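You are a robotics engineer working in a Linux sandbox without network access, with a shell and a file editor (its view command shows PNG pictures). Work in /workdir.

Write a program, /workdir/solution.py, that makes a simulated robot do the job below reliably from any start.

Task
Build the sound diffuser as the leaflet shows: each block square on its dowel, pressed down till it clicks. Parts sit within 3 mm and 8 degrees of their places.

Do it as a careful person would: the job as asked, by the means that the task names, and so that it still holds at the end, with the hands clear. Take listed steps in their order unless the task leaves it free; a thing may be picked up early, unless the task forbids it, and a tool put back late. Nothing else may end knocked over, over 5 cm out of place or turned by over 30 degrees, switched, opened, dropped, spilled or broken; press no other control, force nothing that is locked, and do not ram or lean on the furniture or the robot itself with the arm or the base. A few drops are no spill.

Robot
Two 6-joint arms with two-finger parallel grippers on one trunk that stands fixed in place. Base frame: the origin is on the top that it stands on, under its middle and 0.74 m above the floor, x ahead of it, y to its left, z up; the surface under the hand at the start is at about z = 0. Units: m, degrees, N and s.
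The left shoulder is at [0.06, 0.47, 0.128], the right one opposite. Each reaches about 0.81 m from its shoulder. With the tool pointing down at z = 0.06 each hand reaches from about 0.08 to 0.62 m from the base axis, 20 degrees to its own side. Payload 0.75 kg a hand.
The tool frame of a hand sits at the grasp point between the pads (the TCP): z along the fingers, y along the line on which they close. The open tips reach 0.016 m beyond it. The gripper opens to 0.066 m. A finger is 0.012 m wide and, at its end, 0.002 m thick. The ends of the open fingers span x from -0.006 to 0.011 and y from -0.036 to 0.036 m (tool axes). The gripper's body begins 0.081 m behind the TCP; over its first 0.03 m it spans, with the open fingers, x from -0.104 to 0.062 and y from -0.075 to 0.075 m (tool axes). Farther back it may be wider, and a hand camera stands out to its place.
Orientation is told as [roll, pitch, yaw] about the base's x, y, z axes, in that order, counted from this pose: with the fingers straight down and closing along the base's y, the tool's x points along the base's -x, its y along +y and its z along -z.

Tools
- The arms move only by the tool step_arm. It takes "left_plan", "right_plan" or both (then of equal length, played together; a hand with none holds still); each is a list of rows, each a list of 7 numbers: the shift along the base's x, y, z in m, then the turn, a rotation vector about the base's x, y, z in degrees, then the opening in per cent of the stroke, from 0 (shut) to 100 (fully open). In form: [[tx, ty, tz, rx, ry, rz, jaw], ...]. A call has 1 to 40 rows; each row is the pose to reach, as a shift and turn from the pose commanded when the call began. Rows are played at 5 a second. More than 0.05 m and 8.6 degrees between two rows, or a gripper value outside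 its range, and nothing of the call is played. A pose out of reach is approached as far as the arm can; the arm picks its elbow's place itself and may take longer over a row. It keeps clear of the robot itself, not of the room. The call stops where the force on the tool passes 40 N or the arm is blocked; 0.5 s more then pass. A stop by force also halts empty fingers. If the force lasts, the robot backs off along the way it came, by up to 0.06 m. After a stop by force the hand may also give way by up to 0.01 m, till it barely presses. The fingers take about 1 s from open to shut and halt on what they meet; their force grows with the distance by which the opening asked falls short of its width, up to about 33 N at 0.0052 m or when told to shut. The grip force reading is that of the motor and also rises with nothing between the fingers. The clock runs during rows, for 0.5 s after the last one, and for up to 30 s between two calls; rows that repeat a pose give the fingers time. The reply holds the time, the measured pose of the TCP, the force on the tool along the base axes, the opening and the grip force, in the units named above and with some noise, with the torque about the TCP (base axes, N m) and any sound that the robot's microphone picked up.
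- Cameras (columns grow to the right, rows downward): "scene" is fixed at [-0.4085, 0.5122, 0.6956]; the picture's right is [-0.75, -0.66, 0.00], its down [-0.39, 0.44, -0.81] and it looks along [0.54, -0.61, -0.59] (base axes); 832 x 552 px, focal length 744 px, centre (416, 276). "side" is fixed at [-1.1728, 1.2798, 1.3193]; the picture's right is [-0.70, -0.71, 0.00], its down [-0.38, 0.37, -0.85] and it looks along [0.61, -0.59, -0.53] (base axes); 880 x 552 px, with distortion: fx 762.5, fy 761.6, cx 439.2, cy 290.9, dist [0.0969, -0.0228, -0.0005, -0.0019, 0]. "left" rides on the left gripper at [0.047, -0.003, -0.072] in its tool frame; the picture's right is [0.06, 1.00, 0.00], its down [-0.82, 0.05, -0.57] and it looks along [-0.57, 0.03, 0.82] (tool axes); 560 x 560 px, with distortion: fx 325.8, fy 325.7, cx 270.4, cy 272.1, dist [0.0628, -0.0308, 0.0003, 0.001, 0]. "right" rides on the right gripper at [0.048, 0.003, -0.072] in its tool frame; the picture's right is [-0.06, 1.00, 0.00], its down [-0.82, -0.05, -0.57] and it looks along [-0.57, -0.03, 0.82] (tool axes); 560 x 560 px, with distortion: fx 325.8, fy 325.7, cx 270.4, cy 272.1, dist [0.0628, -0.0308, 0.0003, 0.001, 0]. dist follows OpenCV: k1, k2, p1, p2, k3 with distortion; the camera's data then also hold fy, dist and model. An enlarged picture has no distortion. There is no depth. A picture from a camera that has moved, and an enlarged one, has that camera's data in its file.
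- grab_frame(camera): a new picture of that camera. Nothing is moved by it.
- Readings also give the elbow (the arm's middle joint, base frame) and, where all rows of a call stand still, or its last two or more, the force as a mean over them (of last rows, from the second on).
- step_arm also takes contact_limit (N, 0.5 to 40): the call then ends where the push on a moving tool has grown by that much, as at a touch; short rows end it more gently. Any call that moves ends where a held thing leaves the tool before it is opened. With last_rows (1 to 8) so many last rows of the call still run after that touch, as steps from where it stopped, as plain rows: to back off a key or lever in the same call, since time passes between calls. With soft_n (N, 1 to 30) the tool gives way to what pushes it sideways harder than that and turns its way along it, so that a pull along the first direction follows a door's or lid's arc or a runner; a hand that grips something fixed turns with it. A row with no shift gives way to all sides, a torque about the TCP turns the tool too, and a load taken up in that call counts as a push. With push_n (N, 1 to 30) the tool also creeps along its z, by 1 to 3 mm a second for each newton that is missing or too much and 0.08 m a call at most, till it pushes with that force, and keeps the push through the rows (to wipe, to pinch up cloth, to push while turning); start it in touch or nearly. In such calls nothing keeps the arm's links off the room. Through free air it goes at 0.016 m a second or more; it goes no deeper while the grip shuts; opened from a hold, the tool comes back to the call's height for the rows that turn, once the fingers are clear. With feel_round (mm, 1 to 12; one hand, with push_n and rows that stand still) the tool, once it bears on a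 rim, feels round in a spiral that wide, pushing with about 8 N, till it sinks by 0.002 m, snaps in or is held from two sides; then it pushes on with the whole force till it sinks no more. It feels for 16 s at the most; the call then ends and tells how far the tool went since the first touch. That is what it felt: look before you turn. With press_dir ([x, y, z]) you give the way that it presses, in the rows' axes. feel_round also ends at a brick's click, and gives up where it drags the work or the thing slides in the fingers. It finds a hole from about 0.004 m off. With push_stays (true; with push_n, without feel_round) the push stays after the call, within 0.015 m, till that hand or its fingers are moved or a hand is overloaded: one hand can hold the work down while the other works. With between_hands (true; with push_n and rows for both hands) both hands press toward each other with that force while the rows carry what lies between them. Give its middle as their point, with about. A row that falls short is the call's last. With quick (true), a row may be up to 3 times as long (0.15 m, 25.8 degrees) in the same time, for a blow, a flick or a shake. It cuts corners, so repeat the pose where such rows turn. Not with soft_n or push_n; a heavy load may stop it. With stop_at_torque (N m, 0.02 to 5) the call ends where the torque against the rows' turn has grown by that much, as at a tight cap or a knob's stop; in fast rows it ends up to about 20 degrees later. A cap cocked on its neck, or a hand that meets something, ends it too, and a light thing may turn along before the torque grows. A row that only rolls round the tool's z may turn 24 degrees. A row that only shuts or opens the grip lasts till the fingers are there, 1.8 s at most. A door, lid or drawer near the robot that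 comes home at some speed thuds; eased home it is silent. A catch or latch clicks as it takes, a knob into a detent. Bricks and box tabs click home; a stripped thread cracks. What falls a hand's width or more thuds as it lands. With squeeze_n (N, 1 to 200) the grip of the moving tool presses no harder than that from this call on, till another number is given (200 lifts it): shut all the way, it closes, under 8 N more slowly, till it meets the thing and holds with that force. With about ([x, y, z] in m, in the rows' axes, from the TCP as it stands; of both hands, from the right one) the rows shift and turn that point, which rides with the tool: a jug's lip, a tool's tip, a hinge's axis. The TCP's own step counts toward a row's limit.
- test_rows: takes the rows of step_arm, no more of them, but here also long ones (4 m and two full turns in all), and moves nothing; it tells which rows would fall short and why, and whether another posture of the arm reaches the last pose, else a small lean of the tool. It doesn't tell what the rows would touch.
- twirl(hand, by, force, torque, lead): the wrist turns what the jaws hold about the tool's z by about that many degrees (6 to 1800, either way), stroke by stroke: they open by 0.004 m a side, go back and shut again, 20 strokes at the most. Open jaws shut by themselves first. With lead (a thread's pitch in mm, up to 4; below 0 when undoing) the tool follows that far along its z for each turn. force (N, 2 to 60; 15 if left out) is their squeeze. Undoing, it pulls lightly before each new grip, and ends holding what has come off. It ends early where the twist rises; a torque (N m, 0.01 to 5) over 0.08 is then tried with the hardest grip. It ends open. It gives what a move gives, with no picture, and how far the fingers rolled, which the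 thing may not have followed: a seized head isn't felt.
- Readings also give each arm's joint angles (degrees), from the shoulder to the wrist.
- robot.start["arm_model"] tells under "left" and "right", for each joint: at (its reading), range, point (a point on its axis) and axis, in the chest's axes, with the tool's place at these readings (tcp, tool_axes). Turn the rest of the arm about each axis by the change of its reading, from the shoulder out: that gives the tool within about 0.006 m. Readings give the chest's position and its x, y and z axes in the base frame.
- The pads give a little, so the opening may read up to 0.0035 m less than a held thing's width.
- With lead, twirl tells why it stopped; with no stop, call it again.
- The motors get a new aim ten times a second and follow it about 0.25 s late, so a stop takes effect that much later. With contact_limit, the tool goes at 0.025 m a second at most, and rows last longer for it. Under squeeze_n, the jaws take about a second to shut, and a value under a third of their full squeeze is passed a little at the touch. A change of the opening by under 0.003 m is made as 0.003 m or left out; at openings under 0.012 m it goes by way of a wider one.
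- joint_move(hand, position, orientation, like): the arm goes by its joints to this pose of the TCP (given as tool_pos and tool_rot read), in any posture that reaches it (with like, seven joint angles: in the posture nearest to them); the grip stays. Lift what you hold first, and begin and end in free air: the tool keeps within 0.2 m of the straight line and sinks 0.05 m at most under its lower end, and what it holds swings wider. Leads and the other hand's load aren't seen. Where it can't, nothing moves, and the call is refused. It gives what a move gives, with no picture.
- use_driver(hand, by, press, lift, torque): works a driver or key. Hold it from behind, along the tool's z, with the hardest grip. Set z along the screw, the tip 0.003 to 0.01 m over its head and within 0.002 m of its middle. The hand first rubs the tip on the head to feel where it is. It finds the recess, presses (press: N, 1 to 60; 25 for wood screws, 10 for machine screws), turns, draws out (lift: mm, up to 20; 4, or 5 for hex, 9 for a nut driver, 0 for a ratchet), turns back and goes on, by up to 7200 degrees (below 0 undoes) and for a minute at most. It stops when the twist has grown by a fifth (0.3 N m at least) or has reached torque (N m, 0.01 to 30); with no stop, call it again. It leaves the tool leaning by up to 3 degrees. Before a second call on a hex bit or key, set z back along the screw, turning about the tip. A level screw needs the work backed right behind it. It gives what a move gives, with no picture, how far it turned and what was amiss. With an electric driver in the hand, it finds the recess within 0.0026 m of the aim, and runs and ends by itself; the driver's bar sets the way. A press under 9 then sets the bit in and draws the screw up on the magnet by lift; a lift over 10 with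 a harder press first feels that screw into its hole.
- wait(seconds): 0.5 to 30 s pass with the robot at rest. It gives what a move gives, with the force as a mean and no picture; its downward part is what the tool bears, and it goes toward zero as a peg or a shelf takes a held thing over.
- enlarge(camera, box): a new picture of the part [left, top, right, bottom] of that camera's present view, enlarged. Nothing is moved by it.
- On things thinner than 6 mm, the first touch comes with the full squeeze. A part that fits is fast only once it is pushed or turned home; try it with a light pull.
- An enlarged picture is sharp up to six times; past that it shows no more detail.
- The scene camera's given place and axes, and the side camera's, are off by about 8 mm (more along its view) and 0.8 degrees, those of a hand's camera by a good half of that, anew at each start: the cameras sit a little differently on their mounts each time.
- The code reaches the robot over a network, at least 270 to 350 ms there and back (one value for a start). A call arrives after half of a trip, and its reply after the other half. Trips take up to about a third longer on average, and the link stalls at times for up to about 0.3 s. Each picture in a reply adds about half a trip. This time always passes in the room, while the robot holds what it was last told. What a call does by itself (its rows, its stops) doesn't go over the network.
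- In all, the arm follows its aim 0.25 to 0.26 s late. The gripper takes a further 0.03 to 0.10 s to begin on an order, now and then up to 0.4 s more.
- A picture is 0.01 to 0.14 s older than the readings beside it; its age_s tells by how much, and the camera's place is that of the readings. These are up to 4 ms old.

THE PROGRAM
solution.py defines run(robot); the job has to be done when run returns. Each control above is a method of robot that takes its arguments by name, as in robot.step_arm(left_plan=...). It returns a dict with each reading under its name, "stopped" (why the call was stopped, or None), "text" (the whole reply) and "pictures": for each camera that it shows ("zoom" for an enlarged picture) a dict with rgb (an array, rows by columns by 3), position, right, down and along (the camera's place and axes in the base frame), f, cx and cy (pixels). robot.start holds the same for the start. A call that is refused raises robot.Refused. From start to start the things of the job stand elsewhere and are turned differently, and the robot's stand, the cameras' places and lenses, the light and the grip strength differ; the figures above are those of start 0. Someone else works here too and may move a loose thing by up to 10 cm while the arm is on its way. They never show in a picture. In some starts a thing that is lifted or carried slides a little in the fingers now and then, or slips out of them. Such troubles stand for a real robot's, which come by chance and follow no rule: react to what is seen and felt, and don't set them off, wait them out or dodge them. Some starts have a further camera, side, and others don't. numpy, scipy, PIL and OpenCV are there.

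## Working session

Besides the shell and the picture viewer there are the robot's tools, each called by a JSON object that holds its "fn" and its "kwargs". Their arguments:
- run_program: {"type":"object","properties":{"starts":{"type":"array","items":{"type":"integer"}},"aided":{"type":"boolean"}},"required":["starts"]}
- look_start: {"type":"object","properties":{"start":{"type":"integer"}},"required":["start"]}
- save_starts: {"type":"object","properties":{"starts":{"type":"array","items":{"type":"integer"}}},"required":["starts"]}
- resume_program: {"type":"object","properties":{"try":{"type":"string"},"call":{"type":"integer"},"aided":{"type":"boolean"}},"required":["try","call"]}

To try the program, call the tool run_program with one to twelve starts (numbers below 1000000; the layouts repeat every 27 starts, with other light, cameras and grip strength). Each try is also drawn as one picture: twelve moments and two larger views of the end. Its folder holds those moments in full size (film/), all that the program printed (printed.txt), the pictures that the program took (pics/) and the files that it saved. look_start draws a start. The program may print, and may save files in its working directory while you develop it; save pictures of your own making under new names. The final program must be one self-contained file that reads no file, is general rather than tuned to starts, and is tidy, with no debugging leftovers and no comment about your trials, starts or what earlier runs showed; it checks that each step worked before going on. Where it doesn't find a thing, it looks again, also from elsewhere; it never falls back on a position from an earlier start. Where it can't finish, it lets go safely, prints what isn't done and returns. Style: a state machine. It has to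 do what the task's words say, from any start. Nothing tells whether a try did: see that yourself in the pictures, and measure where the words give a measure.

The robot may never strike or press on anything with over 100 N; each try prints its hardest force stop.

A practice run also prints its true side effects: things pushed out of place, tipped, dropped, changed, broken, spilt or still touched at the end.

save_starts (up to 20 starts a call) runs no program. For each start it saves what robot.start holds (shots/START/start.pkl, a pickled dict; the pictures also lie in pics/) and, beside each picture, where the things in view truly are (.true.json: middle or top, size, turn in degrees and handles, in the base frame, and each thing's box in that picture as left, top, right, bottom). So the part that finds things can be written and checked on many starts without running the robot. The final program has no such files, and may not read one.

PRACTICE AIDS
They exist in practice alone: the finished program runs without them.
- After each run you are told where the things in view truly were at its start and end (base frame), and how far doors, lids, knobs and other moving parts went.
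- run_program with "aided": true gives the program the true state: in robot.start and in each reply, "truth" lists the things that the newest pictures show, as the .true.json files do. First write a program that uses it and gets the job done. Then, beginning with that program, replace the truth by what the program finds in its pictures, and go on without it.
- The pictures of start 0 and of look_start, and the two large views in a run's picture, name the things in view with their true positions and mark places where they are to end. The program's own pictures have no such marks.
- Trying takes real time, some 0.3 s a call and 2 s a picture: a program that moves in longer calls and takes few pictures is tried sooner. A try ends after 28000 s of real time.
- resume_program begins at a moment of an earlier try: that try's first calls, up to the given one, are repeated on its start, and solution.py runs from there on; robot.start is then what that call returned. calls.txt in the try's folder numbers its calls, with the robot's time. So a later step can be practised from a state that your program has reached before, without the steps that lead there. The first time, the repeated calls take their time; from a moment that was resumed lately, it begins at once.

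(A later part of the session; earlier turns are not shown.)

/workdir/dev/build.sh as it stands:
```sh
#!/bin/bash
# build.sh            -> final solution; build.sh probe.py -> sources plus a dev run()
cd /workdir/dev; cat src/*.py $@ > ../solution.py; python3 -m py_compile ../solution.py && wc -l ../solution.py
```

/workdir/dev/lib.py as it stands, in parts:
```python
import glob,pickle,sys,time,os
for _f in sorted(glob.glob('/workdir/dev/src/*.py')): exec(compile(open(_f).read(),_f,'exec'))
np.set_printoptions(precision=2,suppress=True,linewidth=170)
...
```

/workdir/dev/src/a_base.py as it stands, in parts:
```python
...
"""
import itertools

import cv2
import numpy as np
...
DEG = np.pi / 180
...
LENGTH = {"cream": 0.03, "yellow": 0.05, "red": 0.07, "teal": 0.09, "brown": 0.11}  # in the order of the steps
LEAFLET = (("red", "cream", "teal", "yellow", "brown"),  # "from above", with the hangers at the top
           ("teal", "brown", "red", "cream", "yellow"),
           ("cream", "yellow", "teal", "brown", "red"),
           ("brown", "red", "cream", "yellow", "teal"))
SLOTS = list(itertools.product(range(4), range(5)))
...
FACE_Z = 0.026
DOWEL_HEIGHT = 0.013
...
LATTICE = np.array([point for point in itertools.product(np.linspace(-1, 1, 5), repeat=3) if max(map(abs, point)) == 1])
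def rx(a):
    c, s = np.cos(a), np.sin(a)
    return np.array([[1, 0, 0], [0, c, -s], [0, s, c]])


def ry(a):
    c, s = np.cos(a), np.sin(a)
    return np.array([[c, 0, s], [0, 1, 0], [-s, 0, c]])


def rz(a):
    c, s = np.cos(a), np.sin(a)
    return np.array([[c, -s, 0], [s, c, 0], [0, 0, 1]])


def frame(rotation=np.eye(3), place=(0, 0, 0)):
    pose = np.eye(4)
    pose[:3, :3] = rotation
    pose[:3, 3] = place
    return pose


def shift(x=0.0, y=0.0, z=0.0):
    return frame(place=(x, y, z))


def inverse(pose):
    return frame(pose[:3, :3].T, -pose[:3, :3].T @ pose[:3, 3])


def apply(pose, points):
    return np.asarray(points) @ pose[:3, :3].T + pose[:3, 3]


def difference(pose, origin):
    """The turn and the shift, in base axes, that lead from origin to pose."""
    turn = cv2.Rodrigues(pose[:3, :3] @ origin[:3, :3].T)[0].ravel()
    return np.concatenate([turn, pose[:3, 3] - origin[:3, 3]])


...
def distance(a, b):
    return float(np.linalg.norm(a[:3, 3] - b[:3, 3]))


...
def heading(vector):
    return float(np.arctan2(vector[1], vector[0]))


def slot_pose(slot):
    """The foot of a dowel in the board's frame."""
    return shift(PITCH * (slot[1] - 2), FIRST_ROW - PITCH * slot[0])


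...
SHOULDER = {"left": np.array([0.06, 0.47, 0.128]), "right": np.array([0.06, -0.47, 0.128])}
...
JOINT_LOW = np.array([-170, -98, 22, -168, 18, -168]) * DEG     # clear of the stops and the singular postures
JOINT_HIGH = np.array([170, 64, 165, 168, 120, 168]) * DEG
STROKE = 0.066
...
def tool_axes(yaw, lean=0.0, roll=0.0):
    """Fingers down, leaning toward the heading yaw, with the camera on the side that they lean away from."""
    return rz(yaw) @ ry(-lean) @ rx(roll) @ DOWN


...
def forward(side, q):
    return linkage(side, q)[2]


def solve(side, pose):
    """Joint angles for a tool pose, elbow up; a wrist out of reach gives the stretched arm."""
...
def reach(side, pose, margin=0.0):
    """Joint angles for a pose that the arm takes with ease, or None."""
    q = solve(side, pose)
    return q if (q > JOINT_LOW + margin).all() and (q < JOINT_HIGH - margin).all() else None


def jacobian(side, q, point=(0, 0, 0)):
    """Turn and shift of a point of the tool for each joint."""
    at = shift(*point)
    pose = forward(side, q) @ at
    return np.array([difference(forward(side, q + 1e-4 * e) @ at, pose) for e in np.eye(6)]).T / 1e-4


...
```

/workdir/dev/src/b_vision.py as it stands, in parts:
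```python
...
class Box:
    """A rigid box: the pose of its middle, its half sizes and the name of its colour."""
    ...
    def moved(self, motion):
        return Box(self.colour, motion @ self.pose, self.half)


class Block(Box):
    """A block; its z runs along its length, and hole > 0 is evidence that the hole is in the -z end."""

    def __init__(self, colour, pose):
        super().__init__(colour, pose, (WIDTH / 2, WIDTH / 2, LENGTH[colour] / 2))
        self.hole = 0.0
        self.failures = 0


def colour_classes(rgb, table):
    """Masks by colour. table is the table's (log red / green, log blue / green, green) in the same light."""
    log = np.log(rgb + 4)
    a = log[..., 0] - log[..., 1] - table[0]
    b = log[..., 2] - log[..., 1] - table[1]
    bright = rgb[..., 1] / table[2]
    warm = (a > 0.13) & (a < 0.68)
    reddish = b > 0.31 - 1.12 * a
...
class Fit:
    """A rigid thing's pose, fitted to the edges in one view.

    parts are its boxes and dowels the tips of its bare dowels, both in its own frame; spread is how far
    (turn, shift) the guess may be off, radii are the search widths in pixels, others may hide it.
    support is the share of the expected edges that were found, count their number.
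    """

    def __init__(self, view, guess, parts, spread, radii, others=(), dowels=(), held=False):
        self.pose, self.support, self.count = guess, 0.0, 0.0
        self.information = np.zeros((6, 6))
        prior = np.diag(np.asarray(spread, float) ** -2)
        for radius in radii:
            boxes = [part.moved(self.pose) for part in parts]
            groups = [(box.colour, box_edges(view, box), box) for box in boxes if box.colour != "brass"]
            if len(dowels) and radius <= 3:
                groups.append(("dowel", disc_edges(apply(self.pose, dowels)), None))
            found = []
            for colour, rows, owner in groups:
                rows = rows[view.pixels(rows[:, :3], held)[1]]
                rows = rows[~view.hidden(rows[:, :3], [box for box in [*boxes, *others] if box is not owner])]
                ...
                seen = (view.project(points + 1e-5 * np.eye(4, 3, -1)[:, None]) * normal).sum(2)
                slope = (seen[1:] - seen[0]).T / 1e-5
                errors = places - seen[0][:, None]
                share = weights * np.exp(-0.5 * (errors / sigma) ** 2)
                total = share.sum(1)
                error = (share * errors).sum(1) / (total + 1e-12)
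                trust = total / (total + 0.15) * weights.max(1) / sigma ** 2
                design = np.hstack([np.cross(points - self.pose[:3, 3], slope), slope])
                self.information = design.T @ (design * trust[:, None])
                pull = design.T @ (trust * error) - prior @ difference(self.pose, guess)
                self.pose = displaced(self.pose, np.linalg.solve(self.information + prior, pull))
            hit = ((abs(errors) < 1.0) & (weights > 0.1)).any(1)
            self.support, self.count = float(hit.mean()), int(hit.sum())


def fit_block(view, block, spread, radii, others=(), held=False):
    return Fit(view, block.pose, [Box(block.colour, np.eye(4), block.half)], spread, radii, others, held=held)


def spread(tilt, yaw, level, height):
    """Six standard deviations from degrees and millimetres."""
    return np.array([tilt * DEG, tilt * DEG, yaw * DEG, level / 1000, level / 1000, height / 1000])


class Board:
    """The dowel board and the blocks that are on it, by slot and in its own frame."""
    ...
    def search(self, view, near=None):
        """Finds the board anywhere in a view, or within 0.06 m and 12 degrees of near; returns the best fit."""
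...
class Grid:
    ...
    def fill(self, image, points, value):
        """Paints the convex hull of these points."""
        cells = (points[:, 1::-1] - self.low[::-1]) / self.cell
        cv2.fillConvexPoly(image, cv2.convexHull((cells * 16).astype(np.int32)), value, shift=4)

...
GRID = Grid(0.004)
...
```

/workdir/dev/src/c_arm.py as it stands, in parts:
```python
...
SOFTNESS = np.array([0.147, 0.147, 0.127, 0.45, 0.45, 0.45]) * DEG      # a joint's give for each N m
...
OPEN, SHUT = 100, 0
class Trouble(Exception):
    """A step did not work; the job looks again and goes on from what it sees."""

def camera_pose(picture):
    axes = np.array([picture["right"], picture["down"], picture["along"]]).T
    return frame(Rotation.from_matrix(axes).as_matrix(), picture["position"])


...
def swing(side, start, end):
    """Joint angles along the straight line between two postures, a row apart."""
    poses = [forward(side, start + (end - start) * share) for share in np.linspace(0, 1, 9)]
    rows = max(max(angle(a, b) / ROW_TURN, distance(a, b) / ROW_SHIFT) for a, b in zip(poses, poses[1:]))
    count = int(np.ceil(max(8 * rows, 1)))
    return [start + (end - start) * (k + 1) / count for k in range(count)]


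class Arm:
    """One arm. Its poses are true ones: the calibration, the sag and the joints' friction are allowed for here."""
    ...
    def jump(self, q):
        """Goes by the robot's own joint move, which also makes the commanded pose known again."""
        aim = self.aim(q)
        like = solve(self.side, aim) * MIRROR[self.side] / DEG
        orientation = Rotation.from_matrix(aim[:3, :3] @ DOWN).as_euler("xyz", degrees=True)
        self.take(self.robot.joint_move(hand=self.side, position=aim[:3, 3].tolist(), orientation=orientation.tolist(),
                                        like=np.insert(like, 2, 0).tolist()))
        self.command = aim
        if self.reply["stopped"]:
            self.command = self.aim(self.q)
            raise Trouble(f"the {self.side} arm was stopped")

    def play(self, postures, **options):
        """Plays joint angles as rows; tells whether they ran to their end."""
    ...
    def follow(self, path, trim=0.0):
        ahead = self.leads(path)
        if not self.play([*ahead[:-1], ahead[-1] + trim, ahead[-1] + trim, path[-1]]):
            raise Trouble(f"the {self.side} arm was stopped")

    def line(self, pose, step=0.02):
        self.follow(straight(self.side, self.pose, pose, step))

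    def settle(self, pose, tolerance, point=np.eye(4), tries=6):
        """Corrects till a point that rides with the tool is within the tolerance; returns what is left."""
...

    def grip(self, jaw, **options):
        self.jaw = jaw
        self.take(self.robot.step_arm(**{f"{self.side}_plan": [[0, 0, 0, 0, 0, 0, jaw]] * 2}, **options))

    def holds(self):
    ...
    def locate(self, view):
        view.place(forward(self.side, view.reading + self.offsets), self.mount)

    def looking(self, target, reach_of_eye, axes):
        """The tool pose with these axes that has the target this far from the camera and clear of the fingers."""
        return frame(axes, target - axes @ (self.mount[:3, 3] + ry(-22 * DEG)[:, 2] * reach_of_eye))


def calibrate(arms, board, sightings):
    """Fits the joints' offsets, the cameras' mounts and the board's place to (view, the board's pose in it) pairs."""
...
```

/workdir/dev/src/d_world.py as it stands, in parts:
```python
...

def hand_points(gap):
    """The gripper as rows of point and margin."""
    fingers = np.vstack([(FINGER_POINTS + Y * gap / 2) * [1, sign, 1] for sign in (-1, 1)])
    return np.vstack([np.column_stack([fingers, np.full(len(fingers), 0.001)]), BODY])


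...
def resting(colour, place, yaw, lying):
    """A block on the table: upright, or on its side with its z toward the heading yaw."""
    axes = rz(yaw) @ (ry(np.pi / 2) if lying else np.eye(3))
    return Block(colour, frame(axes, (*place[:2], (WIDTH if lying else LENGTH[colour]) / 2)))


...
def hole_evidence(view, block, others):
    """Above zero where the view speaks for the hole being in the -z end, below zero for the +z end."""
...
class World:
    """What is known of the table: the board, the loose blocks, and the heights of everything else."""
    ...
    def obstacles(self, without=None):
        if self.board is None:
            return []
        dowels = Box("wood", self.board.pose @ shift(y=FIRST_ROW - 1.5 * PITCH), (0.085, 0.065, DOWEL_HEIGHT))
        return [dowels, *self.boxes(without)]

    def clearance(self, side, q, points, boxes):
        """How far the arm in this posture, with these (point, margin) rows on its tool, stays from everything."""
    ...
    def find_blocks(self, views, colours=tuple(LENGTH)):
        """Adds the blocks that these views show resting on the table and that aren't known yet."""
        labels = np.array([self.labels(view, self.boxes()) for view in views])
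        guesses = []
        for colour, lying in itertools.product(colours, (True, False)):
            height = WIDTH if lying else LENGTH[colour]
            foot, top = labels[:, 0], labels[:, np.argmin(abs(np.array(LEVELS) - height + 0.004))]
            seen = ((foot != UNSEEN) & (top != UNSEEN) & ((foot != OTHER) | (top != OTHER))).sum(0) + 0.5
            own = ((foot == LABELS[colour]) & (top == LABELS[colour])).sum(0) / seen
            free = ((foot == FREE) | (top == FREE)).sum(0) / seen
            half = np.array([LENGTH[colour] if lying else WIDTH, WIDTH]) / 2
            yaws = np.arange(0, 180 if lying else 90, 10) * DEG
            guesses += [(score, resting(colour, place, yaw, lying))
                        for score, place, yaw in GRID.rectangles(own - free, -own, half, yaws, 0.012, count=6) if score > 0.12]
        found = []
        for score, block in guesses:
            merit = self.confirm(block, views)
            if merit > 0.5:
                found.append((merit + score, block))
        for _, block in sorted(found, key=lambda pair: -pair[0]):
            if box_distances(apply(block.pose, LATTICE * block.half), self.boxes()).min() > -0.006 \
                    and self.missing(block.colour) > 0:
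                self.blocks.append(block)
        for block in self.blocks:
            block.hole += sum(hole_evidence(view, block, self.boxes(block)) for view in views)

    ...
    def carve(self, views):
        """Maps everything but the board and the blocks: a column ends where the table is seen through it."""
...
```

```bash
cd /workdir/dev; python3 - <<'EOF'
p='/workdir/dev/src/b_vision.py';s=open(p).read()
s=s.replace('''    (turn, shift) the guess may be off, radii are the search widths in pixels, others may hide it.
''','''    (turn, shift) the guess may be off, along the tool's axes if the thing is held; radii are the search
    widths in pixels, and others may hide it.
''')
s=s.replace('''        self.information = np.zeros((6, 6))
        prior = np.diag(np.asarray(spread, float) ** -2)
''','''        axes = np.kron(np.eye(2), view.tool[:3, :3] if held else np.eye(3))
        prior = axes @ np.diag(spread ** -2) @ axes.T
''')
s=s.replace('''                self.information = design.T @ (design * trust[:, None])
''','')
s=s.replace("np.linalg.solve(self.information + prior, pull)","np.linalg.solve(design.T @ (design * trust[:, None]) + prior, pull)")
s=s.replace('''        self.hole = 0.0
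        self.failures = 0
''','''        self.hole = 0.0
        self.failures = 0

    def add_evidence(self, hole):
        """Turns the frame over where the hole turns out to be in the other end; tells whether it did."""
        self.hole += hole
        flipped = self.hole < 0
        if flipped:
            self.pose, self.hole = self.pose @ frame(rx(np.pi)), -self.hole
        return flipped
''')
s=s.replace('''"""A block; its z runs along its length, and hole > 0 is evidence that the hole is in the -z end."""''','''"""A block; its z runs along its length, and hole is the evidence that the hole is in the -z end."""''')
open(p,'w').write(s)
p='/workdir/dev/src/d_world.py';s=open(p).read()
s=s.replace("block.hole += sum(hole_evidence(view, block, self.boxes(block)) for view in views)","block.add_evidence(sum(hole_evidence(view, block, self.boxes(block)) for view in views))")
open(p,'w').write(s)
p='/workdir/dev/src/a_base.py';s=open(p).read()
s=s.replace("import itertools\n","import itertools\nfrom collections import namedtuple\n")
open(p,'w').write(s)
EOF
cat > src/e_plan.py <<'EOF'
# --------------------------------------------------------------------------------------- planning

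PAD = np.array([0.002, 0.0, 0.008])     # where the fingers pinch, in the tool's frame
TAKE_GAP, LEAVE_GAP = 0.054, 0.047      # openings round a loose block and round a seated one
ROOM = 0.012                            # kept to everything on the way

Grasp = namedtuple("Grasp", "lean depth by_top cost")   # the lean from the block's axis, the pads' depth under its top
Hold = namedtuple("Hold", "cost pose slot")             # pose is the block's, turned so that the grasp fits it
Move = namedtuple("Move", "block side grasp start end")


def grasps(colour):
    """By the top, shallow enough to clear the neighbours on the board; or by the body, to turn a block over."""
    by_top = [Grasp(lean * DEG, sink - 0.008 * np.cos(lean * DEG) - 0.009 * np.sin(lean * DEG), True, cost + abs(lean - 18) / 80)
              for lean in (10, 18, 26, 33, 40) for sink, cost in ((0.023, 0.0), (0.017, 0.15))]
    by_body = [Grasp(sign * lean * DEG, LENGTH[colour] * (0.38 if lean < 90 else 0.5), False, abs(lean - 48) / 150)
               for lean in (40, 48, 56, 66, 78, 90, 132) for sign in (-1, 1)]
    return by_top + by_body


def grasp_pose(colour, grasp):
    """The tool in the block's frame."""
    axes = tool_axes(0, grasp.lean)
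    return frame(axes, Z * (LENGTH[colour] / 2 - grasp.depth) - axes @ PAD)


def seat_pose(colour, slot):
    return slot_pose(slot) @ shift(z=LENGTH[colour] / 2)


def entry_height(board, slot):
    """How far above its seat a block clears the dowel and the neighbours."""
    return max([DOWEL_HEIGHT] + [2 * block.half[2] for other, block in board.seated.items()
                                 if max(abs(other[0] - slot[0]), abs(other[1] - slot[1])) == 1])


def hold_cost(world, side, tool, lift, gap, boxes):
    """How awkward a tool pose is that has to be reached from lift above; None where it can't be done."""
    postures = reach(side, tool), reach(side, shift(z=lift) @ tool)
    if postures[0] is None or postures[1] is None:
        return None
    clear = world.clearance(side, postures[0], hand_points(gap), boxes)
    if clear < 0.0015:
        return None
    slack = min((postures - JOINT_LOW).min(), (JOINT_HIGH - postures).min())
    twist = 0.08 * abs(postures[0][3]) + 0.04 * abs(postures[0][5])
    return max(0, 1 - clear / 0.01) ** 2 + 0.4 * max(0, 1 - slack / (12 * DEG)) + twist


def holds(world, colour, pose, boxes, slot=None):
    """The ways to hold a block at this pose, by arm and grasp."""
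    lift, gap = (0.04, TAKE_GAP) if slot is None else (entry_height(world.board, slot) + 0.008, LEAVE_GAP)
    found = {}
    for grasp in grasps(colour):
        if not grasp.by_top and slot is not None or grasp.by_top and abs(pose[2, 2]) < 0.7:
            continue
        relative = grasp_pose(colour, grasp)
        for quarter, side in itertools.product(range(4), SHOULDER):
            turned = pose @ frame(rz(quarter * np.pi / 2))
            tool = turned @ relative
            if tool[2, 2] < 0.05 and abs(tool[2, 1]) < 0.72:
                cost = hold_cost(world, side, tool, lift, gap, boxes)
                if cost is not None:
                    keep_cheaper(found, (side, grasp), Hold(cost + grasp.cost / 2, turned, slot))
    return found


def keep_cheaper(table, key, hold):
    if key not in table or hold.cost < table[key].cost:
        table[key] = hold


def spots(world, block, count):
    """Free places on the table, as (cost, place): roomy ones on the block's way to the board come first."""
    taken = np.uint8(world.heights > 0)
    for box in world.boxes(block):
        GRID.fill(taken, box.corners(), 1)
    room = cv2.distanceTransform(1 - taken, cv2.DIST_L2, 5) * GRID.cell
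    places = GRID.points()
    cost = sum(np.linalg.norm(places[..., :2] - pose[:2, 3], axis=2) for pose in (block.pose, world.board.pose))
    cost += 15 * np.maximum(0.08 - room, 0)
    arm_length = np.min([np.linalg.norm(places[..., :2] - shoulder[:2], axis=2) for shoulder in SHOULDER.values()], axis=0)
    cost[(room < 0.042) | (places[..., 0] < 0.08) | (arm_length < 0.2) | (arm_length > 0.58)] = 99
    found = []
    while len(found) < count and cost.min() < 99:
        row, column = np.unravel_index(cost.argmin(), cost.shape)
        found.append((cost[row, column], places[row, column]))
        cv2.circle(cost, (int(column), int(row)), int(0.045 / GRID.cell), 99, -1)
    return found


def plan_move(world, block, side_in_use, thorough):
    """The first move of the shortest chain that ends with the block on a dowel, or None."""
    colour, board, boxes = block.colour, world.board, world.obstacles(block)
    starts, onward = holds(world, colour, block.pose, boxes), {}
    if not starts:
        return None
    for slot in SLOTS:
        if LEAFLET[slot[0]][slot[1]] == colour and slot not in board.seated:
            for key, hold in holds(world, colour, board.pose @ seat_pose(colour, slot), boxes, slot).items():
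                keep_cheaper(onward, key, hold)
    rests = None
    for _ in range(5 if thorough else 2):
        choices = [(starts[key].cost + onward[key].cost + 0.15 * (key[0] != side_in_use), key) for key in starts if key in onward]
        if choices:
            key = min(choices)[1]
            return Move(block, *key, starts[key], onward[key])
        if rests is None:
            postures = [(yaw, False) for yaw in (0, 30, 60)] + [(yaw, True) for yaw in range(0, 360, 60) if thorough]
            rests = [(cost, holds(world, colour, resting(colour, place, yaw * DEG, lying).pose, boxes))
                     for cost, place in spots(world, block, 24 if thorough else 7) for yaw, lying in postures]
        before = dict(onward)
        for cost, ways in rests:
            rest = min([ways[key].cost + before[key].cost for key in ways if key in before], default=None)
            for key, hold in ways.items() if rest is not None else ():
                keep_cheaper(onward, key, hold._replace(cost=2 + cost + rest + hold.cost))
    return None


def raised(side, q, level):
    """A posture with the tool at this level or above, drawn in as far as that takes."""
    pose = forward(side, q)
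    inward = rz(q[0]) @ -X
    for drawn in (0, 0.02, 0.04, 0.07, 0.1, -0.04):
        lifted = reach(side, shift(*(inward * drawn + Z * max(level - pose[2, 3], 0))) @ pose)
        if lifted is not None:
            return lifted
    return q


def find_way(world, side, start, goal, points, boxes):
    """Postures from start to goal that keep clear of everything, as low as can be."""
    ends = [(forward(side, q), min(world.clearance(side, q, points, boxes), ROOM) - 0.002) for q in (start, goal)]

    def free(q):
        tool = forward(side, q)
        needed = min(ROOM, *(clear + 0.1 * distance(tool, end) for end, clear in ends))
        return world.clearance(side, q, points, boxes) > needed

    for tucked, level in itertools.product((False, True), (0, 0.08, 0.105, 0.13, 0.16, 0.19, 0.23, 0.28)):
        corners = [start, raised(side, start, level), raised(side, goal, level), goal]
        if tucked:
            corners[2:2] = [np.array([np.clip(q[0], -60 * DEG, 60 * DEG), -3 * DEG, 85 * DEG, 0, 70 * DEG, q[5]])
                            for q in corners[1:3]]
        path = [q for a, b in zip(corners, corners[1:]) if abs(a - b).max() > 1e-3 for q in [*swing(side, a, b), b]]
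        if all(free(q) and free((q + last) / 2) for last, q in zip([start, *path], path)):
            return path or [goal]
    raise Trouble(f"no free way for the {side} arm")


def vantages(world, arm, target, distances, leans=(-10, 5, 20), rolls=(0,)):
    """Postures from which the arm's camera sees a point."""
    points, boxes, found = hand_points(arm.gap), world.obstacles(), []
    for yaw, lean, roll, away in itertools.product(range(0, 360, 30), leans, rolls, distances):
        q = reach(arm.side, arm.looking(target, away, tool_axes(yaw * DEG, lean * DEG, roll * DEG)), 3 * DEG)
        if q is not None and world.clearance(arm.side, q, points, boxes) > 0.02:
            found.append(q)
    return found


def effort(start, goal):
    return float(np.linalg.norm((goal - start) * [2, 1.5, 1, 1, 1, 0.5]))


EOF
cat > src/f_job.py <<'EOF'
# ---------------------------------------------------------------------------------------- the job

OUTWARD = {"left": 1, "right": -1}
SURVEY = ((0.10, 0.03), (0.13, 0.22), (0.30, 0.26), (0.30, 0.46), (0.52, 0.46), (0.57, 0.29), (0.48, 0.08))  # x, y outward
IN_HAND = np.array([0.8 * DEG, 2 * DEG, 0.8 * DEG, 0.002, 0.001, 0.002])        # how far a held block may be off
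MAX_TROUBLES = 60


def percent(gap):
    return 100 * gap / STROKE


class Job:
    """The state machine: each state is a method that returns the next one."""

    def __init__(self, robot):
        self.robot = robot
        self.arms = {side: Arm(robot, side) for side in SHOULDER}
        self.arm = self.arms["left"]
        self.world = World()
        self.views = []         # of the survey under way
        self.move = None        # the move under way
        self.held = None        # the pose of its block in the tool's frame, while that is in the fingers
        self.troubles = 0

    def run(self):
        state = self.begin
        while state is not None:
            try:
                state = state()
            except (Trouble, self.robot.Refused) as trouble:
                self.troubles += 1
                print(f"{state.__name__}: {trouble}")
                state = self.recover if self.troubles < MAX_TROUBLES else None

    # ------------------------------------------------------------------------------------- helpers

    def look(self):
        view = self.arm.view(self.world.tone)
        self.world.tone = view.table
        return view

    def travel(self, goal):
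        arm, points, block = self.arm, hand_points(self.arm.gap), None
        if self.held is not None:
            block = self.move.block
            points = np.vstack([points, np.pad(apply(self.held, LATTICE * block.half), ((0, 0), (0, 1)))])
        arm.follow(find_way(self.world, arm.side, arm.q, goal, points, self.world.obstacles(block)))

    def parking(self, side):
        return solve(side, frame(tool_axes(0), (0.3, 0.44 * OUTWARD[side], 0.24)))

    def use(self, side):
        """Makes this the arm at work, with the other one out of the way."""
        if side != self.arm.side:
            self.travel(self.parking(self.arm.side))
            self.arm = self.arms[side]

    def look_at(self, target, distances, unlike=(), leans=(-10, 5, 20)):
        """A view of a point from a handy place, away from where the given views were taken; None if there is none."""
        def cost(q):
            eye = forward(self.arm.side, q) @ self.arm.mount
            return effort(self.arm.q, q) - 25 * min([0.15, *(distance(eye, view.pose) for view in unlike)])

        for q in sorted(vantages(self.world, self.arm, target, distances, leans), key=cost)[:4]:
            try:
                self.travel(q)
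            except NoWay:
                continue
            return self.look()
        return None

    def nearer_side(self, point):
        return "left" if point[1] + 0.08 * OUTWARD[self.arm.side] > 0 else "right"

    def sweep(self):
        """Views of the table's half on the side of the arm at work."""
        for x, y in SURVEY:
            view = self.look_at(np.array([x, y * OUTWARD[self.arm.side], 0.02]), (0.27, 0.32), self.views[-3:])
            self.views += [view] if view else []

    def check_board(self, view, others):
        """Corrects the board's pose by a view; tells whether the view showed it where it was expected."""
        board = self.world.board
        for doubt, radii in ((spread(0.3, 0.5, 1.5, 1), (5, 3, 2)), (spread(0.3, 3, 8, 1), (24, 12, 6, 3, 2))):
            fit = board.fit(view, doubt, radii, others, frame(rz(heading(board.pose[:3, 0])), (*board.pose[:2, 3], FACE_Z)))
            if fit.support > 0.55 and fit.count > 15:
                board.pose = fit.pose
                return True
        return False

    def check_hold(self):
        """Measures how the block sits in the fingers; returns the view."""
        arm, block = self.arm, self.move.block
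        if not arm.holds():
            raise Trouble(f"the {block.colour} block has left the fingers")
        view = self.look()
        block.pose = view.tool @ self.held
        others = self.world.boxes(block)
        best = fit_block(view, block, IN_HAND, (6, 3, 2), others, held=True)
        if best.support < 0.7:
            for turn, slide in itertools.product((0, -6, 6, -14, 14, -26, 26), (0, 0.004, 0.009, -0.004)):
                slipped = frame(ry(turn * DEG), PAD) @ shift(*-PAD) @ self.held
                block.pose = shift(z=-slide) @ view.tool @ slipped
                fit = fit_block(view, block, IN_HAND, (12, 6, 3, 2), others, held=True)
                best = fit if fit.support > best.support + 0.08 else best
        block.pose = best.pose
        if best.support < 0.4:
            raise Trouble(f"can't see how the {block.colour} block sits in the fingers")
        self.held = inverse(view.tool) @ best.pose
        return view

    def tool_for(self, block_pose):
        return block_pose @ inverse(self.held)

    def over_seat(self, height):
        """The tool pose that has the held block this far above its seat."""
        board, end = self.world.board.pose, self.move.end
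        quarter = round(heading(board[:3, :3].T @ end.pose[:3, 0]) / (np.pi / 2))
        return self.tool_for(board @ seat_pose(self.move.block.colour, end.slot) @ frame(rz(quarter * np.pi / 2), Z * height))

    def foot(self):
        return self.held @ shift(z=-self.move.block.half[2])

    def foot_offset(self):
        """Where the held block's hole is, from the foot of its dowel."""
        return (inverse(self.world.board.pose @ slot_pose(self.move.end.slot)) @ self.arm.pose @ self.foot())[:3, 3]

    def posture(self, tool):
        q = reach(self.arm.side, tool, -5 * DEG)
        if q is None:
            raise Trouble(f"out of the {self.arm.side} arm's reach")
        return q

    def let_go(self, gap):
        """Opens the fingers and lifts them off the block."""
        self.arm.grip(percent(gap))
        self.held = None
        self.arm.line(shift(z=self.move.grasp.depth + 0.024) @ self.arm.pose, 0.012)

    # -------------------------------------------------------------------------------------- states

    def begin(self):
        for side, arm in self.arms.items():
            arm.jump(self.parking(side))
        return self.study

    def study(self):
        """Each arm finds the board, calibrates itself on it, and looks over its half of the table."""
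        world, sightings, self.views = self.world, [], []
        for side in sorted(self.arms, key=lambda side: side != self.arm.side):
            self.use(side)
            board = world.board or Board(None)
            for x, y in ((0.3, 0), (0.2, 0), (0.38, 0), (0.3, 0.15 * OUTWARD[side]), (0.3, -0.15 * OUTWARD[side])):
                view = self.look_at(np.array([x, y, FACE_Z]), (0.36,), leans=(5, 20, 35))
                fit = view and board.search(view)
                if fit and fit.support > 0.6 and fit.count > 90:
                    break
            else:
                raise Trouble("can't find the board")
            board.pose, world.board = board.pose if sightings else fit.pose, board
            postures = vantages(world, self.arm, fit.pose[:3, 3], (0.25, 0.32, 0.4), (-5, 10, 25, 40), (-25, 0, 25))
            chosen = [self.arm.q]
            for _ in range(min(7, len(postures))):
                chosen.append(max(postures, key=lambda q: min(effort(q, other) for other in chosen)))
            while chosen:
                if fit.support > 0.6 and fit.count > 60:
                    sightings.append((view, inverse(view.pose) @ fit.pose))
                    calibrate(self.arms, board, sightings)
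                self.views.append(view)
                chosen.sort(key=lambda q: -effort(self.arm.q, q))
                chosen.pop()
                if chosen:
                    self.travel(chosen[-1])
                    view = self.look()
                    fit = board.search(view, board.pose)
            if sum(view.side == side for view, _ in sightings) < 5:
                raise Trouble(f"the {side} arm saw the board too seldom")
            self.sweep()
        for view in self.views:
            self.arms[view.side].locate(view)
        world.find_blocks(self.views)
        world.carve(self.views)
        self.views = []
        return self.choose

    def choose(self):
        """Takes up the leaflet's first step that isn't done, with the block that is easiest to get."""
        world = self.world
        colours = [colour for colour in LENGTH if any(LEAFLET[i][j] == colour and (i, j) not in world.board.seated for i, j in SLOTS)]
        if not colours:
            return self.finish
        blocks = [block for block in world.blocks if block.colour == colours[0]]
        if not blocks:
            raise Trouble(f"no {colours[0]} block in sight")
        blocks.sort(key=lambda block: (block.failures, block.pose[2, 2] < 0.9, distance(block.pose, self.arm.pose)))
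        for thorough, block in itertools.product((False, True), blocks):
            self.move = plan_move(world, block, self.arm.side, thorough)
            if self.move:
                return self.approach
        raise Trouble(f"no way to take a {colours[0]} block")

    def approach(self):
        """Looks at the block from just short of the grasp."""
        world, (block, side, grasp, start, _) = self.world, self.move
        self.use(side)
        arm = self.arm
        arm.jaw = percent(TAKE_GAP)
        tool = start.pose @ grasp_pose(block.colour, grasp)
        stands = [reach(side, shift(z=up) @ tool @ shift(z=-back)) for up in (0.015, 0.035, 0.06) for back in (0.065, 0.045)]
        stands = [q for q in stands if q is not None and world.clearance(side, q, hand_points(TAKE_GAP), world.obstacles()) > 0.006]
        if stands:
            self.travel(stands[0])
        view = self.look() if stands else self.look_at(block.pose[:3, 3], (0.16, 0.2, 0.26))
        if view is None:
            raise Trouble(f"no view of the {block.colour} block")
        others = world.boxes(block)
        fit = max((fit_block(view, block, spread(0.7, 5, 4, 2), radii, others) for radii in ((8, 4, 2), (24, 12, 6, 3, 2))),
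                  key=lambda fit: fit.support)
        if fit.support < 0.55 or fit.count < 12:
            raise Trouble(f"the {block.colour} block isn't where it was")
        motion, block.pose = fit.pose @ inverse(block.pose), fit.pose
        if block.add_evidence(2 * hole_evidence(view, block, others)) or distance(motion @ start.pose, start.pose) > 0.008:
            return self.choose
        self.move = self.move._replace(start=start._replace(pose=motion @ start.pose))
        return self.take

    def take(self):
        arm, (block, _, grasp, start, _) = self.arm, self.move
        relative = grasp_pose(block.colour, grasp)
        tool = start.pose @ relative
        self.travel(self.posture(shift(z=0.038) @ tool))
        arm.line(tool, 0.012)
        if arm.settle(tool, 0.0013, tries=3) > 0.004:
            raise Trouble("something is in the fingers' way")
        arm.grip(SHUT)
        if not arm.holds():
            raise Trouble(f"missed the {block.colour} block")
        self.held = inverse(arm.pose) @ start.pose
        turn = difference(self.held, inverse(relative))[1]
        self.held = frame(ry(turn) @ relative[:3, :3].T, self.held[:3, 3] * [1, 0, 1])
        arm.line(shift(z=0.035) @ tool, 0.012)
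        self.check_hold()
        return self.set_down if self.move.end.slot is None else self.line_up

    def set_down(self):
        """Rests the block on the table, the way that the next grasp needs."""
        arm, block, end = self.arm, self.move.block, self.move.end
        self.travel(self.posture(shift(z=0.025) @ self.tool_for(end.pose)))
        self.check_hold()
        tool = self.tool_for(end.pose)
        self.posture(tool)
        arm.line(shift(z=0.005) @ tool, 0.01)
        arm.line(shift(z=-0.0015) @ tool, 0.003)
        if not arm.holds():
            raise Trouble(f"the {block.colour} block has left the fingers")
        block.pose = frame(end.pose[:3, :3], (*(arm.pose @ self.held)[:2, 3], end.pose[2, 3]))
        self.let_go(TAKE_GAP + 0.006)
        return self.choose

    def line_up(self):
        """Brings the block over its dowel, and measures both in one picture."""
        height = entry_height(self.world.board, self.move.end.slot)
        self.travel(self.posture(self.over_seat(height + 0.012)))
        self.sight()
        return self.insert

    def sight(self):
        view = self.check_hold()
        if not self.check_board(view, self.world.blocks):
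            raise Trouble("the board isn't where it was")

    def insert(self):
        """Lowers the block between its neighbours till the dowel is in the hole."""
        arm, height = self.arm, entry_height(self.world.board, self.move.end.slot)
        for attempt in range(8):
            if self.foot_offset()[2] > height - 0.002 > DOWEL_HEIGHT:
                arm.line(self.over_seat(height + 0.005), 0.005)
                arm.settle(self.over_seat(height + 0.005), 0.0009, self.foot(), 4)
                arm.line(self.over_seat(max(height - 0.008, DOWEL_HEIGHT + 0.004)), 0.004)
                if self.foot_offset()[2] > height - 0.002:
                    arm.line(self.over_seat(height + 0.006), 0.005)
                    self.sight()
                    continue
            arm.line(self.over_seat(DOWEL_HEIGHT + 0.003), 0.008)
            self.sight()
            arm.settle(self.over_seat(DOWEL_HEIGHT + 0.003), 0.0007, self.foot(), 4)
            arm.line(self.over_seat(0.005), 0.003)
            if self.foot_offset()[2] < DOWEL_HEIGHT - 0.004:
                return self.press
        raise Trouble("the dowel doesn't go into the hole")

    def press(self):
        arm = self.arm
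        for force in (24, 32, 40):
            if arm.push(self.over_seat(0), self.foot(), force):
                return self.release
        raise Trouble("no click")

    def release(self):
        world, block, slot = self.world, self.move.block, self.move.end.slot
        self.arm.follow([self.arm.q])
        world.blocks.remove(block)
        world.board.seated[slot] = Box(block.colour, seat_pose(block.colour, slot), block.half)
        self.let_go(LEAVE_GAP)
        return self.choose

    def recover(self):
        return None

    def finish(self):
        self.travel(self.parking(self.arm.side))
        return None


def run(robot):
    Job(robot).run()
EOF
python3 - <<'EOF'
p='/workdir/dev/src/c_arm.py';s=open(p).read()
s=s.replace('''def camera_pose(''','''class NoWay(Trouble):
    """An arm can't get somewhere; it hasn't moved."""


def camera_pose(''')
s=s.replace('''    def grip(self, jaw, **options):
        self.jaw = jaw
        self.take(self.robot.step_arm(**{f"{self.side}_plan": [[0, 0, 0, 0, 0, 0, jaw]] * 2}, **options))
''','''    def push(self, pose, point, force):
        """Presses a point that rides with the tool straight down at this pose; tells whether a click was heard."""
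        goal = solve(self.side, pose)
        load = SOFTNESS * (jacobian(self.side, goal, point[:3, 3])[3:].T @ (-force * Z))
        self.play([goal + load * share for share in (0.15, 0.3, 0.45, 0.6, 0.75, 0.9, 1, 1)])
        return any(sound in line for line in self.reply["text"].splitlines() if line.startswith("heard")
                   for sound in ("snap", "click"))

    def grip(self, jaw):
        self.jaw = jaw
        self.take(self.robot.step_arm(**{f"{self.side}_plan": [[0, 0, 0, 0, 0, 0, jaw]] * 2}))
''')
s=s.replace('''raise Trouble(f"the {self.side} arm was stopped")''','''raise Trouble(self.reply["stopped"])''')
open(p,'w').write(s)
p='/workdir/dev/src/e_plan.py';s=open(p).read()
s=s.replace('raise Trouble(f"no free way','raise NoWay(f"no free way')
open(p,'w').write(s)
p='/workdir/dev/src/d_world.py';s=open(p).read()
s=s.replace('''def hand_points(gap):''','''@functools.lru_cache(maxsize=64)
def hand_points(gap):''')
open(p,'w').write(s)
p='/workdir/dev/src/a_base.py';s=open(p).read()
s=s.replace("import itertools\n","import functools\nimport itertools\n")
open(p,'w').write(s)
EOF
cat > trace.py <<'EOF'


# ---- dev tracing (not part of the final file)
import pickle as _pk, time as _tm, builtins as _bi, traceback as _tb, os as _os
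_U=np.array([57.3]*3+[1000]*3)
class _Rec:
    def __init__(s,robot):
        s._r=robot;s.start=robot.start;s.Refused=robot.Refused;s.f=open('rec.pkl','wb');s.n=0;s.t=0;s._put('start',{},robot.start)
    def _put(s,name,kw,r):
        if isinstance(r,dict): r={**r,'pictures':{k:{**p,'rgb':cv2.imencode('.png',p['rgb'])[1]} for k,p in r['pictures'].items()}}
        _pk.dump((name,kw,r),s.f);s.f.flush()
    def __getattr__(s,name):
        def call(**kw):
            s.n+=1
            try: r=getattr(s._r,name)(**kw)
            except s.Refused as e: s._put(name,kw,str(e));raise
            s._put(name,kw,r);s.t=r.get('time_s',s.t)
            h=[l for l in r['text'].split('\n') if l.startswith('heard')]
            if h or r['stopped']: _log('   <',name,h,r['stopped'])
            return r
        return call
_R=None;_LF=None;_JOB=None;_STOP=globals().get('_STOP')
def _log(*a):
    with np.printoptions(precision=1,suppress=True,linewidth=200):
        _bi.print(f'[{_R.n} {_R.t:.0f}]',*[round(x,2) if isinstance(x,float) else x for x in a],file=_LF,flush=True)
def print(*a):
    _log('!!',*a);_bi.print(f'[{_R.n}]',*[str(x)[:110] for x in a])
def _wrap(cls,name,after=None,before=None):
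    f=getattr(cls,name)
    def g(self,*a,**k):
        b=before(self,*a,**k) if before else None
        r=f(self,*a,**k)
        if after: after(self,r,b,*a,**k)
        return r
    g.__name__=name;setattr(cls,name,g)
def _bl(b): return f'{b.colour} {np.round(b.pose[:3,3]*1e3).astype(int)} z{np.round(b.pose[:3,2],2)} yaw{heading(b.pose[:3,2] if abs(b.pose[2,2])<.7 else b.pose[:3,0])/DEG:.0f} h{b.hole:.1f}'
def _chosen(j,r,b):
    m=j.move
    if r==j.approach: _log('MOVE',_bl(m.block),m.side,f'lean{m.grasp.lean/DEG:.0f} d{m.grasp.depth*1e3:.0f}',round(m.start.cost,2),round(m.end.cost,2),m.end.slot,m.end.pose[:3,3]*1e3,f'cpu{_tm.process_time():.0f}')
def _studied(j,r,b):
    for s,a in j.arms.items(): _log(s,a.offsets/DEG,difference(a.mount,a.given_mount)*_U)
    _log('board',j.world.board.pose[:3,3]*1e3,heading(j.world.board.pose[:3,0])/DEG,'blocks',len(j.world.blocks))
    for x in j.world.blocks: _log('  ',_bl(x))
    _pk.dump(([(x.colour,x.pose,x.hole) for x in j.world.blocks],j.world.board.pose,j.world.heights),open('world.pkl','wb'))
    if _STOP=='study': raise SystemExit
_FITS=[]
def _fitted(f,r,b,view,guess,parts,*a,**k): _FITS.append((f,view,guess,parts))
def _last(n):
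    fs=_FITS[n:];best=max(fs,key=lambda e:e[0].support)[0] if fs else None;del _FITS[:-60]
    return f'fits{len(fs)} sup{best.support:.2f} n{best.count}' if fs else ''
def _install():
    _wrap(Fit,'__init__',_fitted)
    _wrap(Job,'choose',_chosen);_wrap(Job,'study',_studied)
    _wrap(Job,'check_hold',lambda j,r,b:_log(' hold',_last(b[0]),difference(j.held,b[1])*_U),lambda j:(len(_FITS),j.held))
    _wrap(Job,'check_board',lambda j,r,b,*a:_log(' board',_last(b[0]),difference(j.world.board.pose,b[1])*_U),lambda j,*a:(len(_FITS),j.world.board.pose))
    _wrap(Job,'approach',lambda j,r,b:_log(' seen',_last(max(len(_FITS)-2,0)),difference(j.move.block.pose,b)*_U,round(j.move.block.hole,1)),lambda j:j.move.block.pose)
    _wrap(Job,'foot_offset',lambda j,r,b:_log('   foot',r*1e3))
    _wrap(Arm,'settle',lambda a,r,b,*x,**k:_log('   settle',_R.n-b,r*1e3),lambda a,*x,**k:_R.n)
    _wrap(Arm,'push',lambda a,r,b,p,q,f:_log('   push',f,r,a.reply[a.side+'_wrist_force'],(a.pose@q-p@q)[:3,3]*1e3))
def run(robot):
    global _R,_LF,_JOB
    _R=robot if hasattr(robot,'replay') else _Rec(robot);_LF=open('trace.txt','w');_install();_JOB=Job(_R)
    try: _JOB.run()
    except SystemExit: pass
    except Exception: _log(_tb.format_exc());_bi.print(_tb.format_exc()[-500:])
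    _bi.print('seated',len(_JOB.world.board.seated) if _JOB.world.board else None,'cpu',round(_tm.process_time()))
EOF
echo "_STOP='study'" > stop.py; ./build.sh stop.py trace.py
```

```text
1421 ../solution.py
```

{"fn": "run_program", "kwargs": {"starts": [7]}}

```text
start 7: the program crashed; ended at 143 s after 65 calls; force stops 0; side effects: none; picture: runs/013_start7/film.png
truly, at the start (base frame, m): dowel board middle [0.377, 0.038, 0.02], turned -94.0 degrees; cream block middle [0.164, 0.169, 0.015], turned -92.0 degrees; cream block middle [0.234, -0.343, 0.015], turned -63.0 degrees; cream block middle [0.259, 0.291, 0.015], turned 82.0 degrees; cream block middle [0.285, -0.163, 0.015], turned -106.0 degrees; yellow block middle [0.348, -0.197, 0.019], turned -93.0 degrees; yellow block middle [0.159, 0.288, 0.019], turned 37.0 degrees; yellow block middle [0.206, 0.085, 0.019], turned 122.0 degrees; yellow block middle [0.594, 0.381, 0.019], turned 45.0 degrees; red block middle [0.078, 0.088, 0.019], turned -86.0 degrees; red block middle [0.433, -0.425, 0.019], turned -113.0 degrees; red block middle [0.098, -0.083, 0.019], turned -177.0 degrees; red block middle [0.342, 0.227, 0.019], turned -5.0 degrees; teal block middle [0.423, -0.216, 0.019], turned -107.0 degrees; teal block middle [0.375, 0.331, 0.019], turned -153.0 degrees; teal block middle [0.56, -0.174, 0.019], turned 155.0 degrees
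truly, at the end (base frame, m): dowel board middle [0.377, 0.038, 0.02], turned -94.0 degrees; cream block middle [0.164, 0.169, 0.015], turned -92.0 degrees; cream block middle [0.234, -0.343, 0.015], turned -63.0 degrees; cream block middle [0.285, -0.163, 0.015], turned -106.0 degrees; yellow block middle [0.348, -0.197, 0.019], turned -93.0 degrees; yellow block middle [0.159, 0.288, 0.019], turned 37.0 degrees; yellow block middle [0.206, 0.085, 0.019], turned 122.0 degrees; yellow block middle [0.594, 0.381, 0.019], turned 45.0 degrees; red block middle [0.078, 0.088, 0.019], turned -86.0 degrees; red block middle [0.433, -0.425, 0.019], turned -113.0 degrees; red block middle [0.098, -0.083, 0.019], turned -177.0 degrees; red block middle [0.342, 0.227, 0.019], turned -5.0 degrees; teal block middle [0.423, -0.216, 0.019], turned -107.0 degrees; teal block middle [0.375, 0.331, 0.019], turned -153.0 degrees; teal block middle [0.56, -0.174, 0.019], turned 155.0 degrees; teal block middle [0.218, -0.11, 0.019], turned -92.0 degrees
Traceback (most recent call last):
  File "solution.py", line 1418, in run
    try: _JOB.run()
         ~~~~~~~~^^
  File "solution.py", line 1067, in run
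    state = state()
  File "solution.py", line 1388, in g
    if after: after(self,r,b,*a,**k)
              ~~~~~^^^^^^^^^^^^^^^^^
  File "solution.py", line 1396, in _studied
    for s,a in j.arms.items(): _log(s,a.offsets/DEG,difference(a.mount,a.given_mount)*_U)
                               ~~~~^^^^^^^^^^^^^^^^^^^^^^^^^^^^^^^^^^^^^^^^^^^^^^^^^^^^^^
  File "solution.py", line 1380, in _log
    _bi.print(f'[{_R.n} {_R.t:.0f}]',*[round(x,2) if isinstance(x,float) else x for x in a],file=_LF,flush=True)
                        ^^^^^^^^^^
TypeError: unsupported format string passed to function.__format__

During handling of the above exception, another exception occurred:

Traceback (most recent call last):
  File "solution.py", line 1420, in run
    except Exception: _log(_tb.format_exc());_bi.print(_tb.format_exc()[-500:])
                      ~~~~^^^^^^^^^^^^^^^^^^
  File "solution.py", line 1380, in _log
    _bi.print(f'[{_R.n} {_R.t:.0f}]',*[round(x,2) if isinstance(x,float) else x for x in a],file=_LF,flush=True)
                        ^^^^^^^^^^
TypeError: unsupported format string passed to function.__format__
```

```bash
cd /workdir; cat $(ls -d runs/* | tail -1)/trace.txt
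```

```text
(no output)
```

```bash
cd /workdir/dev; sed -i "s/_R=robot if hasattr(robot,'replay') else _Rec(robot)/_R=robot if type(robot).__name__=='Replay' else _Rec(robot)/" trace.py; cat > replay.py <<'EOF'
"""replay(run, upto, own=True): runs the program on recorded replies; returns its namespace."""
import pickle,cv2,os,glob,numpy as np
class Replay:
    class Refused(Exception): pass
    def __init__(s,d,upto,hook=None):
        s.f=open(d+'/rec.pkl','rb');s.n=0;s.t=0;s.upto=upto;s.start=s._get()[2];s.dev=0
    def _get(s):
        name,kw,r=pickle.load(s.f)
        if isinstance(r,dict): r['pictures']={k:{**p,'rgb':cv2.imdecode(p['rgb'],1)} for k,p in r['pictures'].items()}
        return name,kw,r
    def __getattr__(s,name):
        def call(**kw):
            s.n+=1
            if s.n>s.upto: raise SystemExit
            try: n,k,r=s._get()
            except EOFError: raise SystemExit
            if n!=name: print('diverged at',s.n,n,name);raise SystemExit
            if isinstance(r,str): raise s.Refused(r)
            s.t=r.get('time_s',s.t);s.last=r;return r
        return call
def rundir(r): return glob.glob(f'/workdir/runs/{r}*')[0]
def replay(r,upto=10**9,own=True,pre=None):
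    d=rundir(r);ns={}
    src=open(d+'/solution.py').read() if own else ''.join(open(f).read() for f in sorted(glob.glob('/workdir/dev/src/*.py')))+open('/workdir/dev/trace.py').read()
    open('/tmp/replayed.py','w').write(src);exec(compile(src,'/tmp/replayed.py','exec'),ns);os.makedirs('/tmp/rp',exist_ok=True);cwd=os.getcwd();os.chdir('/tmp/rp')
    if pre: pre(ns)
    ns['run'](Replay(d,upto));os.chdir(cwd);return ns
def records(r):
    R=Replay(rundir(r),0);n=0
    yield 0,'start',{},R.start
    while True:
        try: e=R._get()
        except EOFError: return
        n+=1;yield (n,*e)
EOF
./build.sh stop.py trace.py
```

```text
1421 ../solution.py
```

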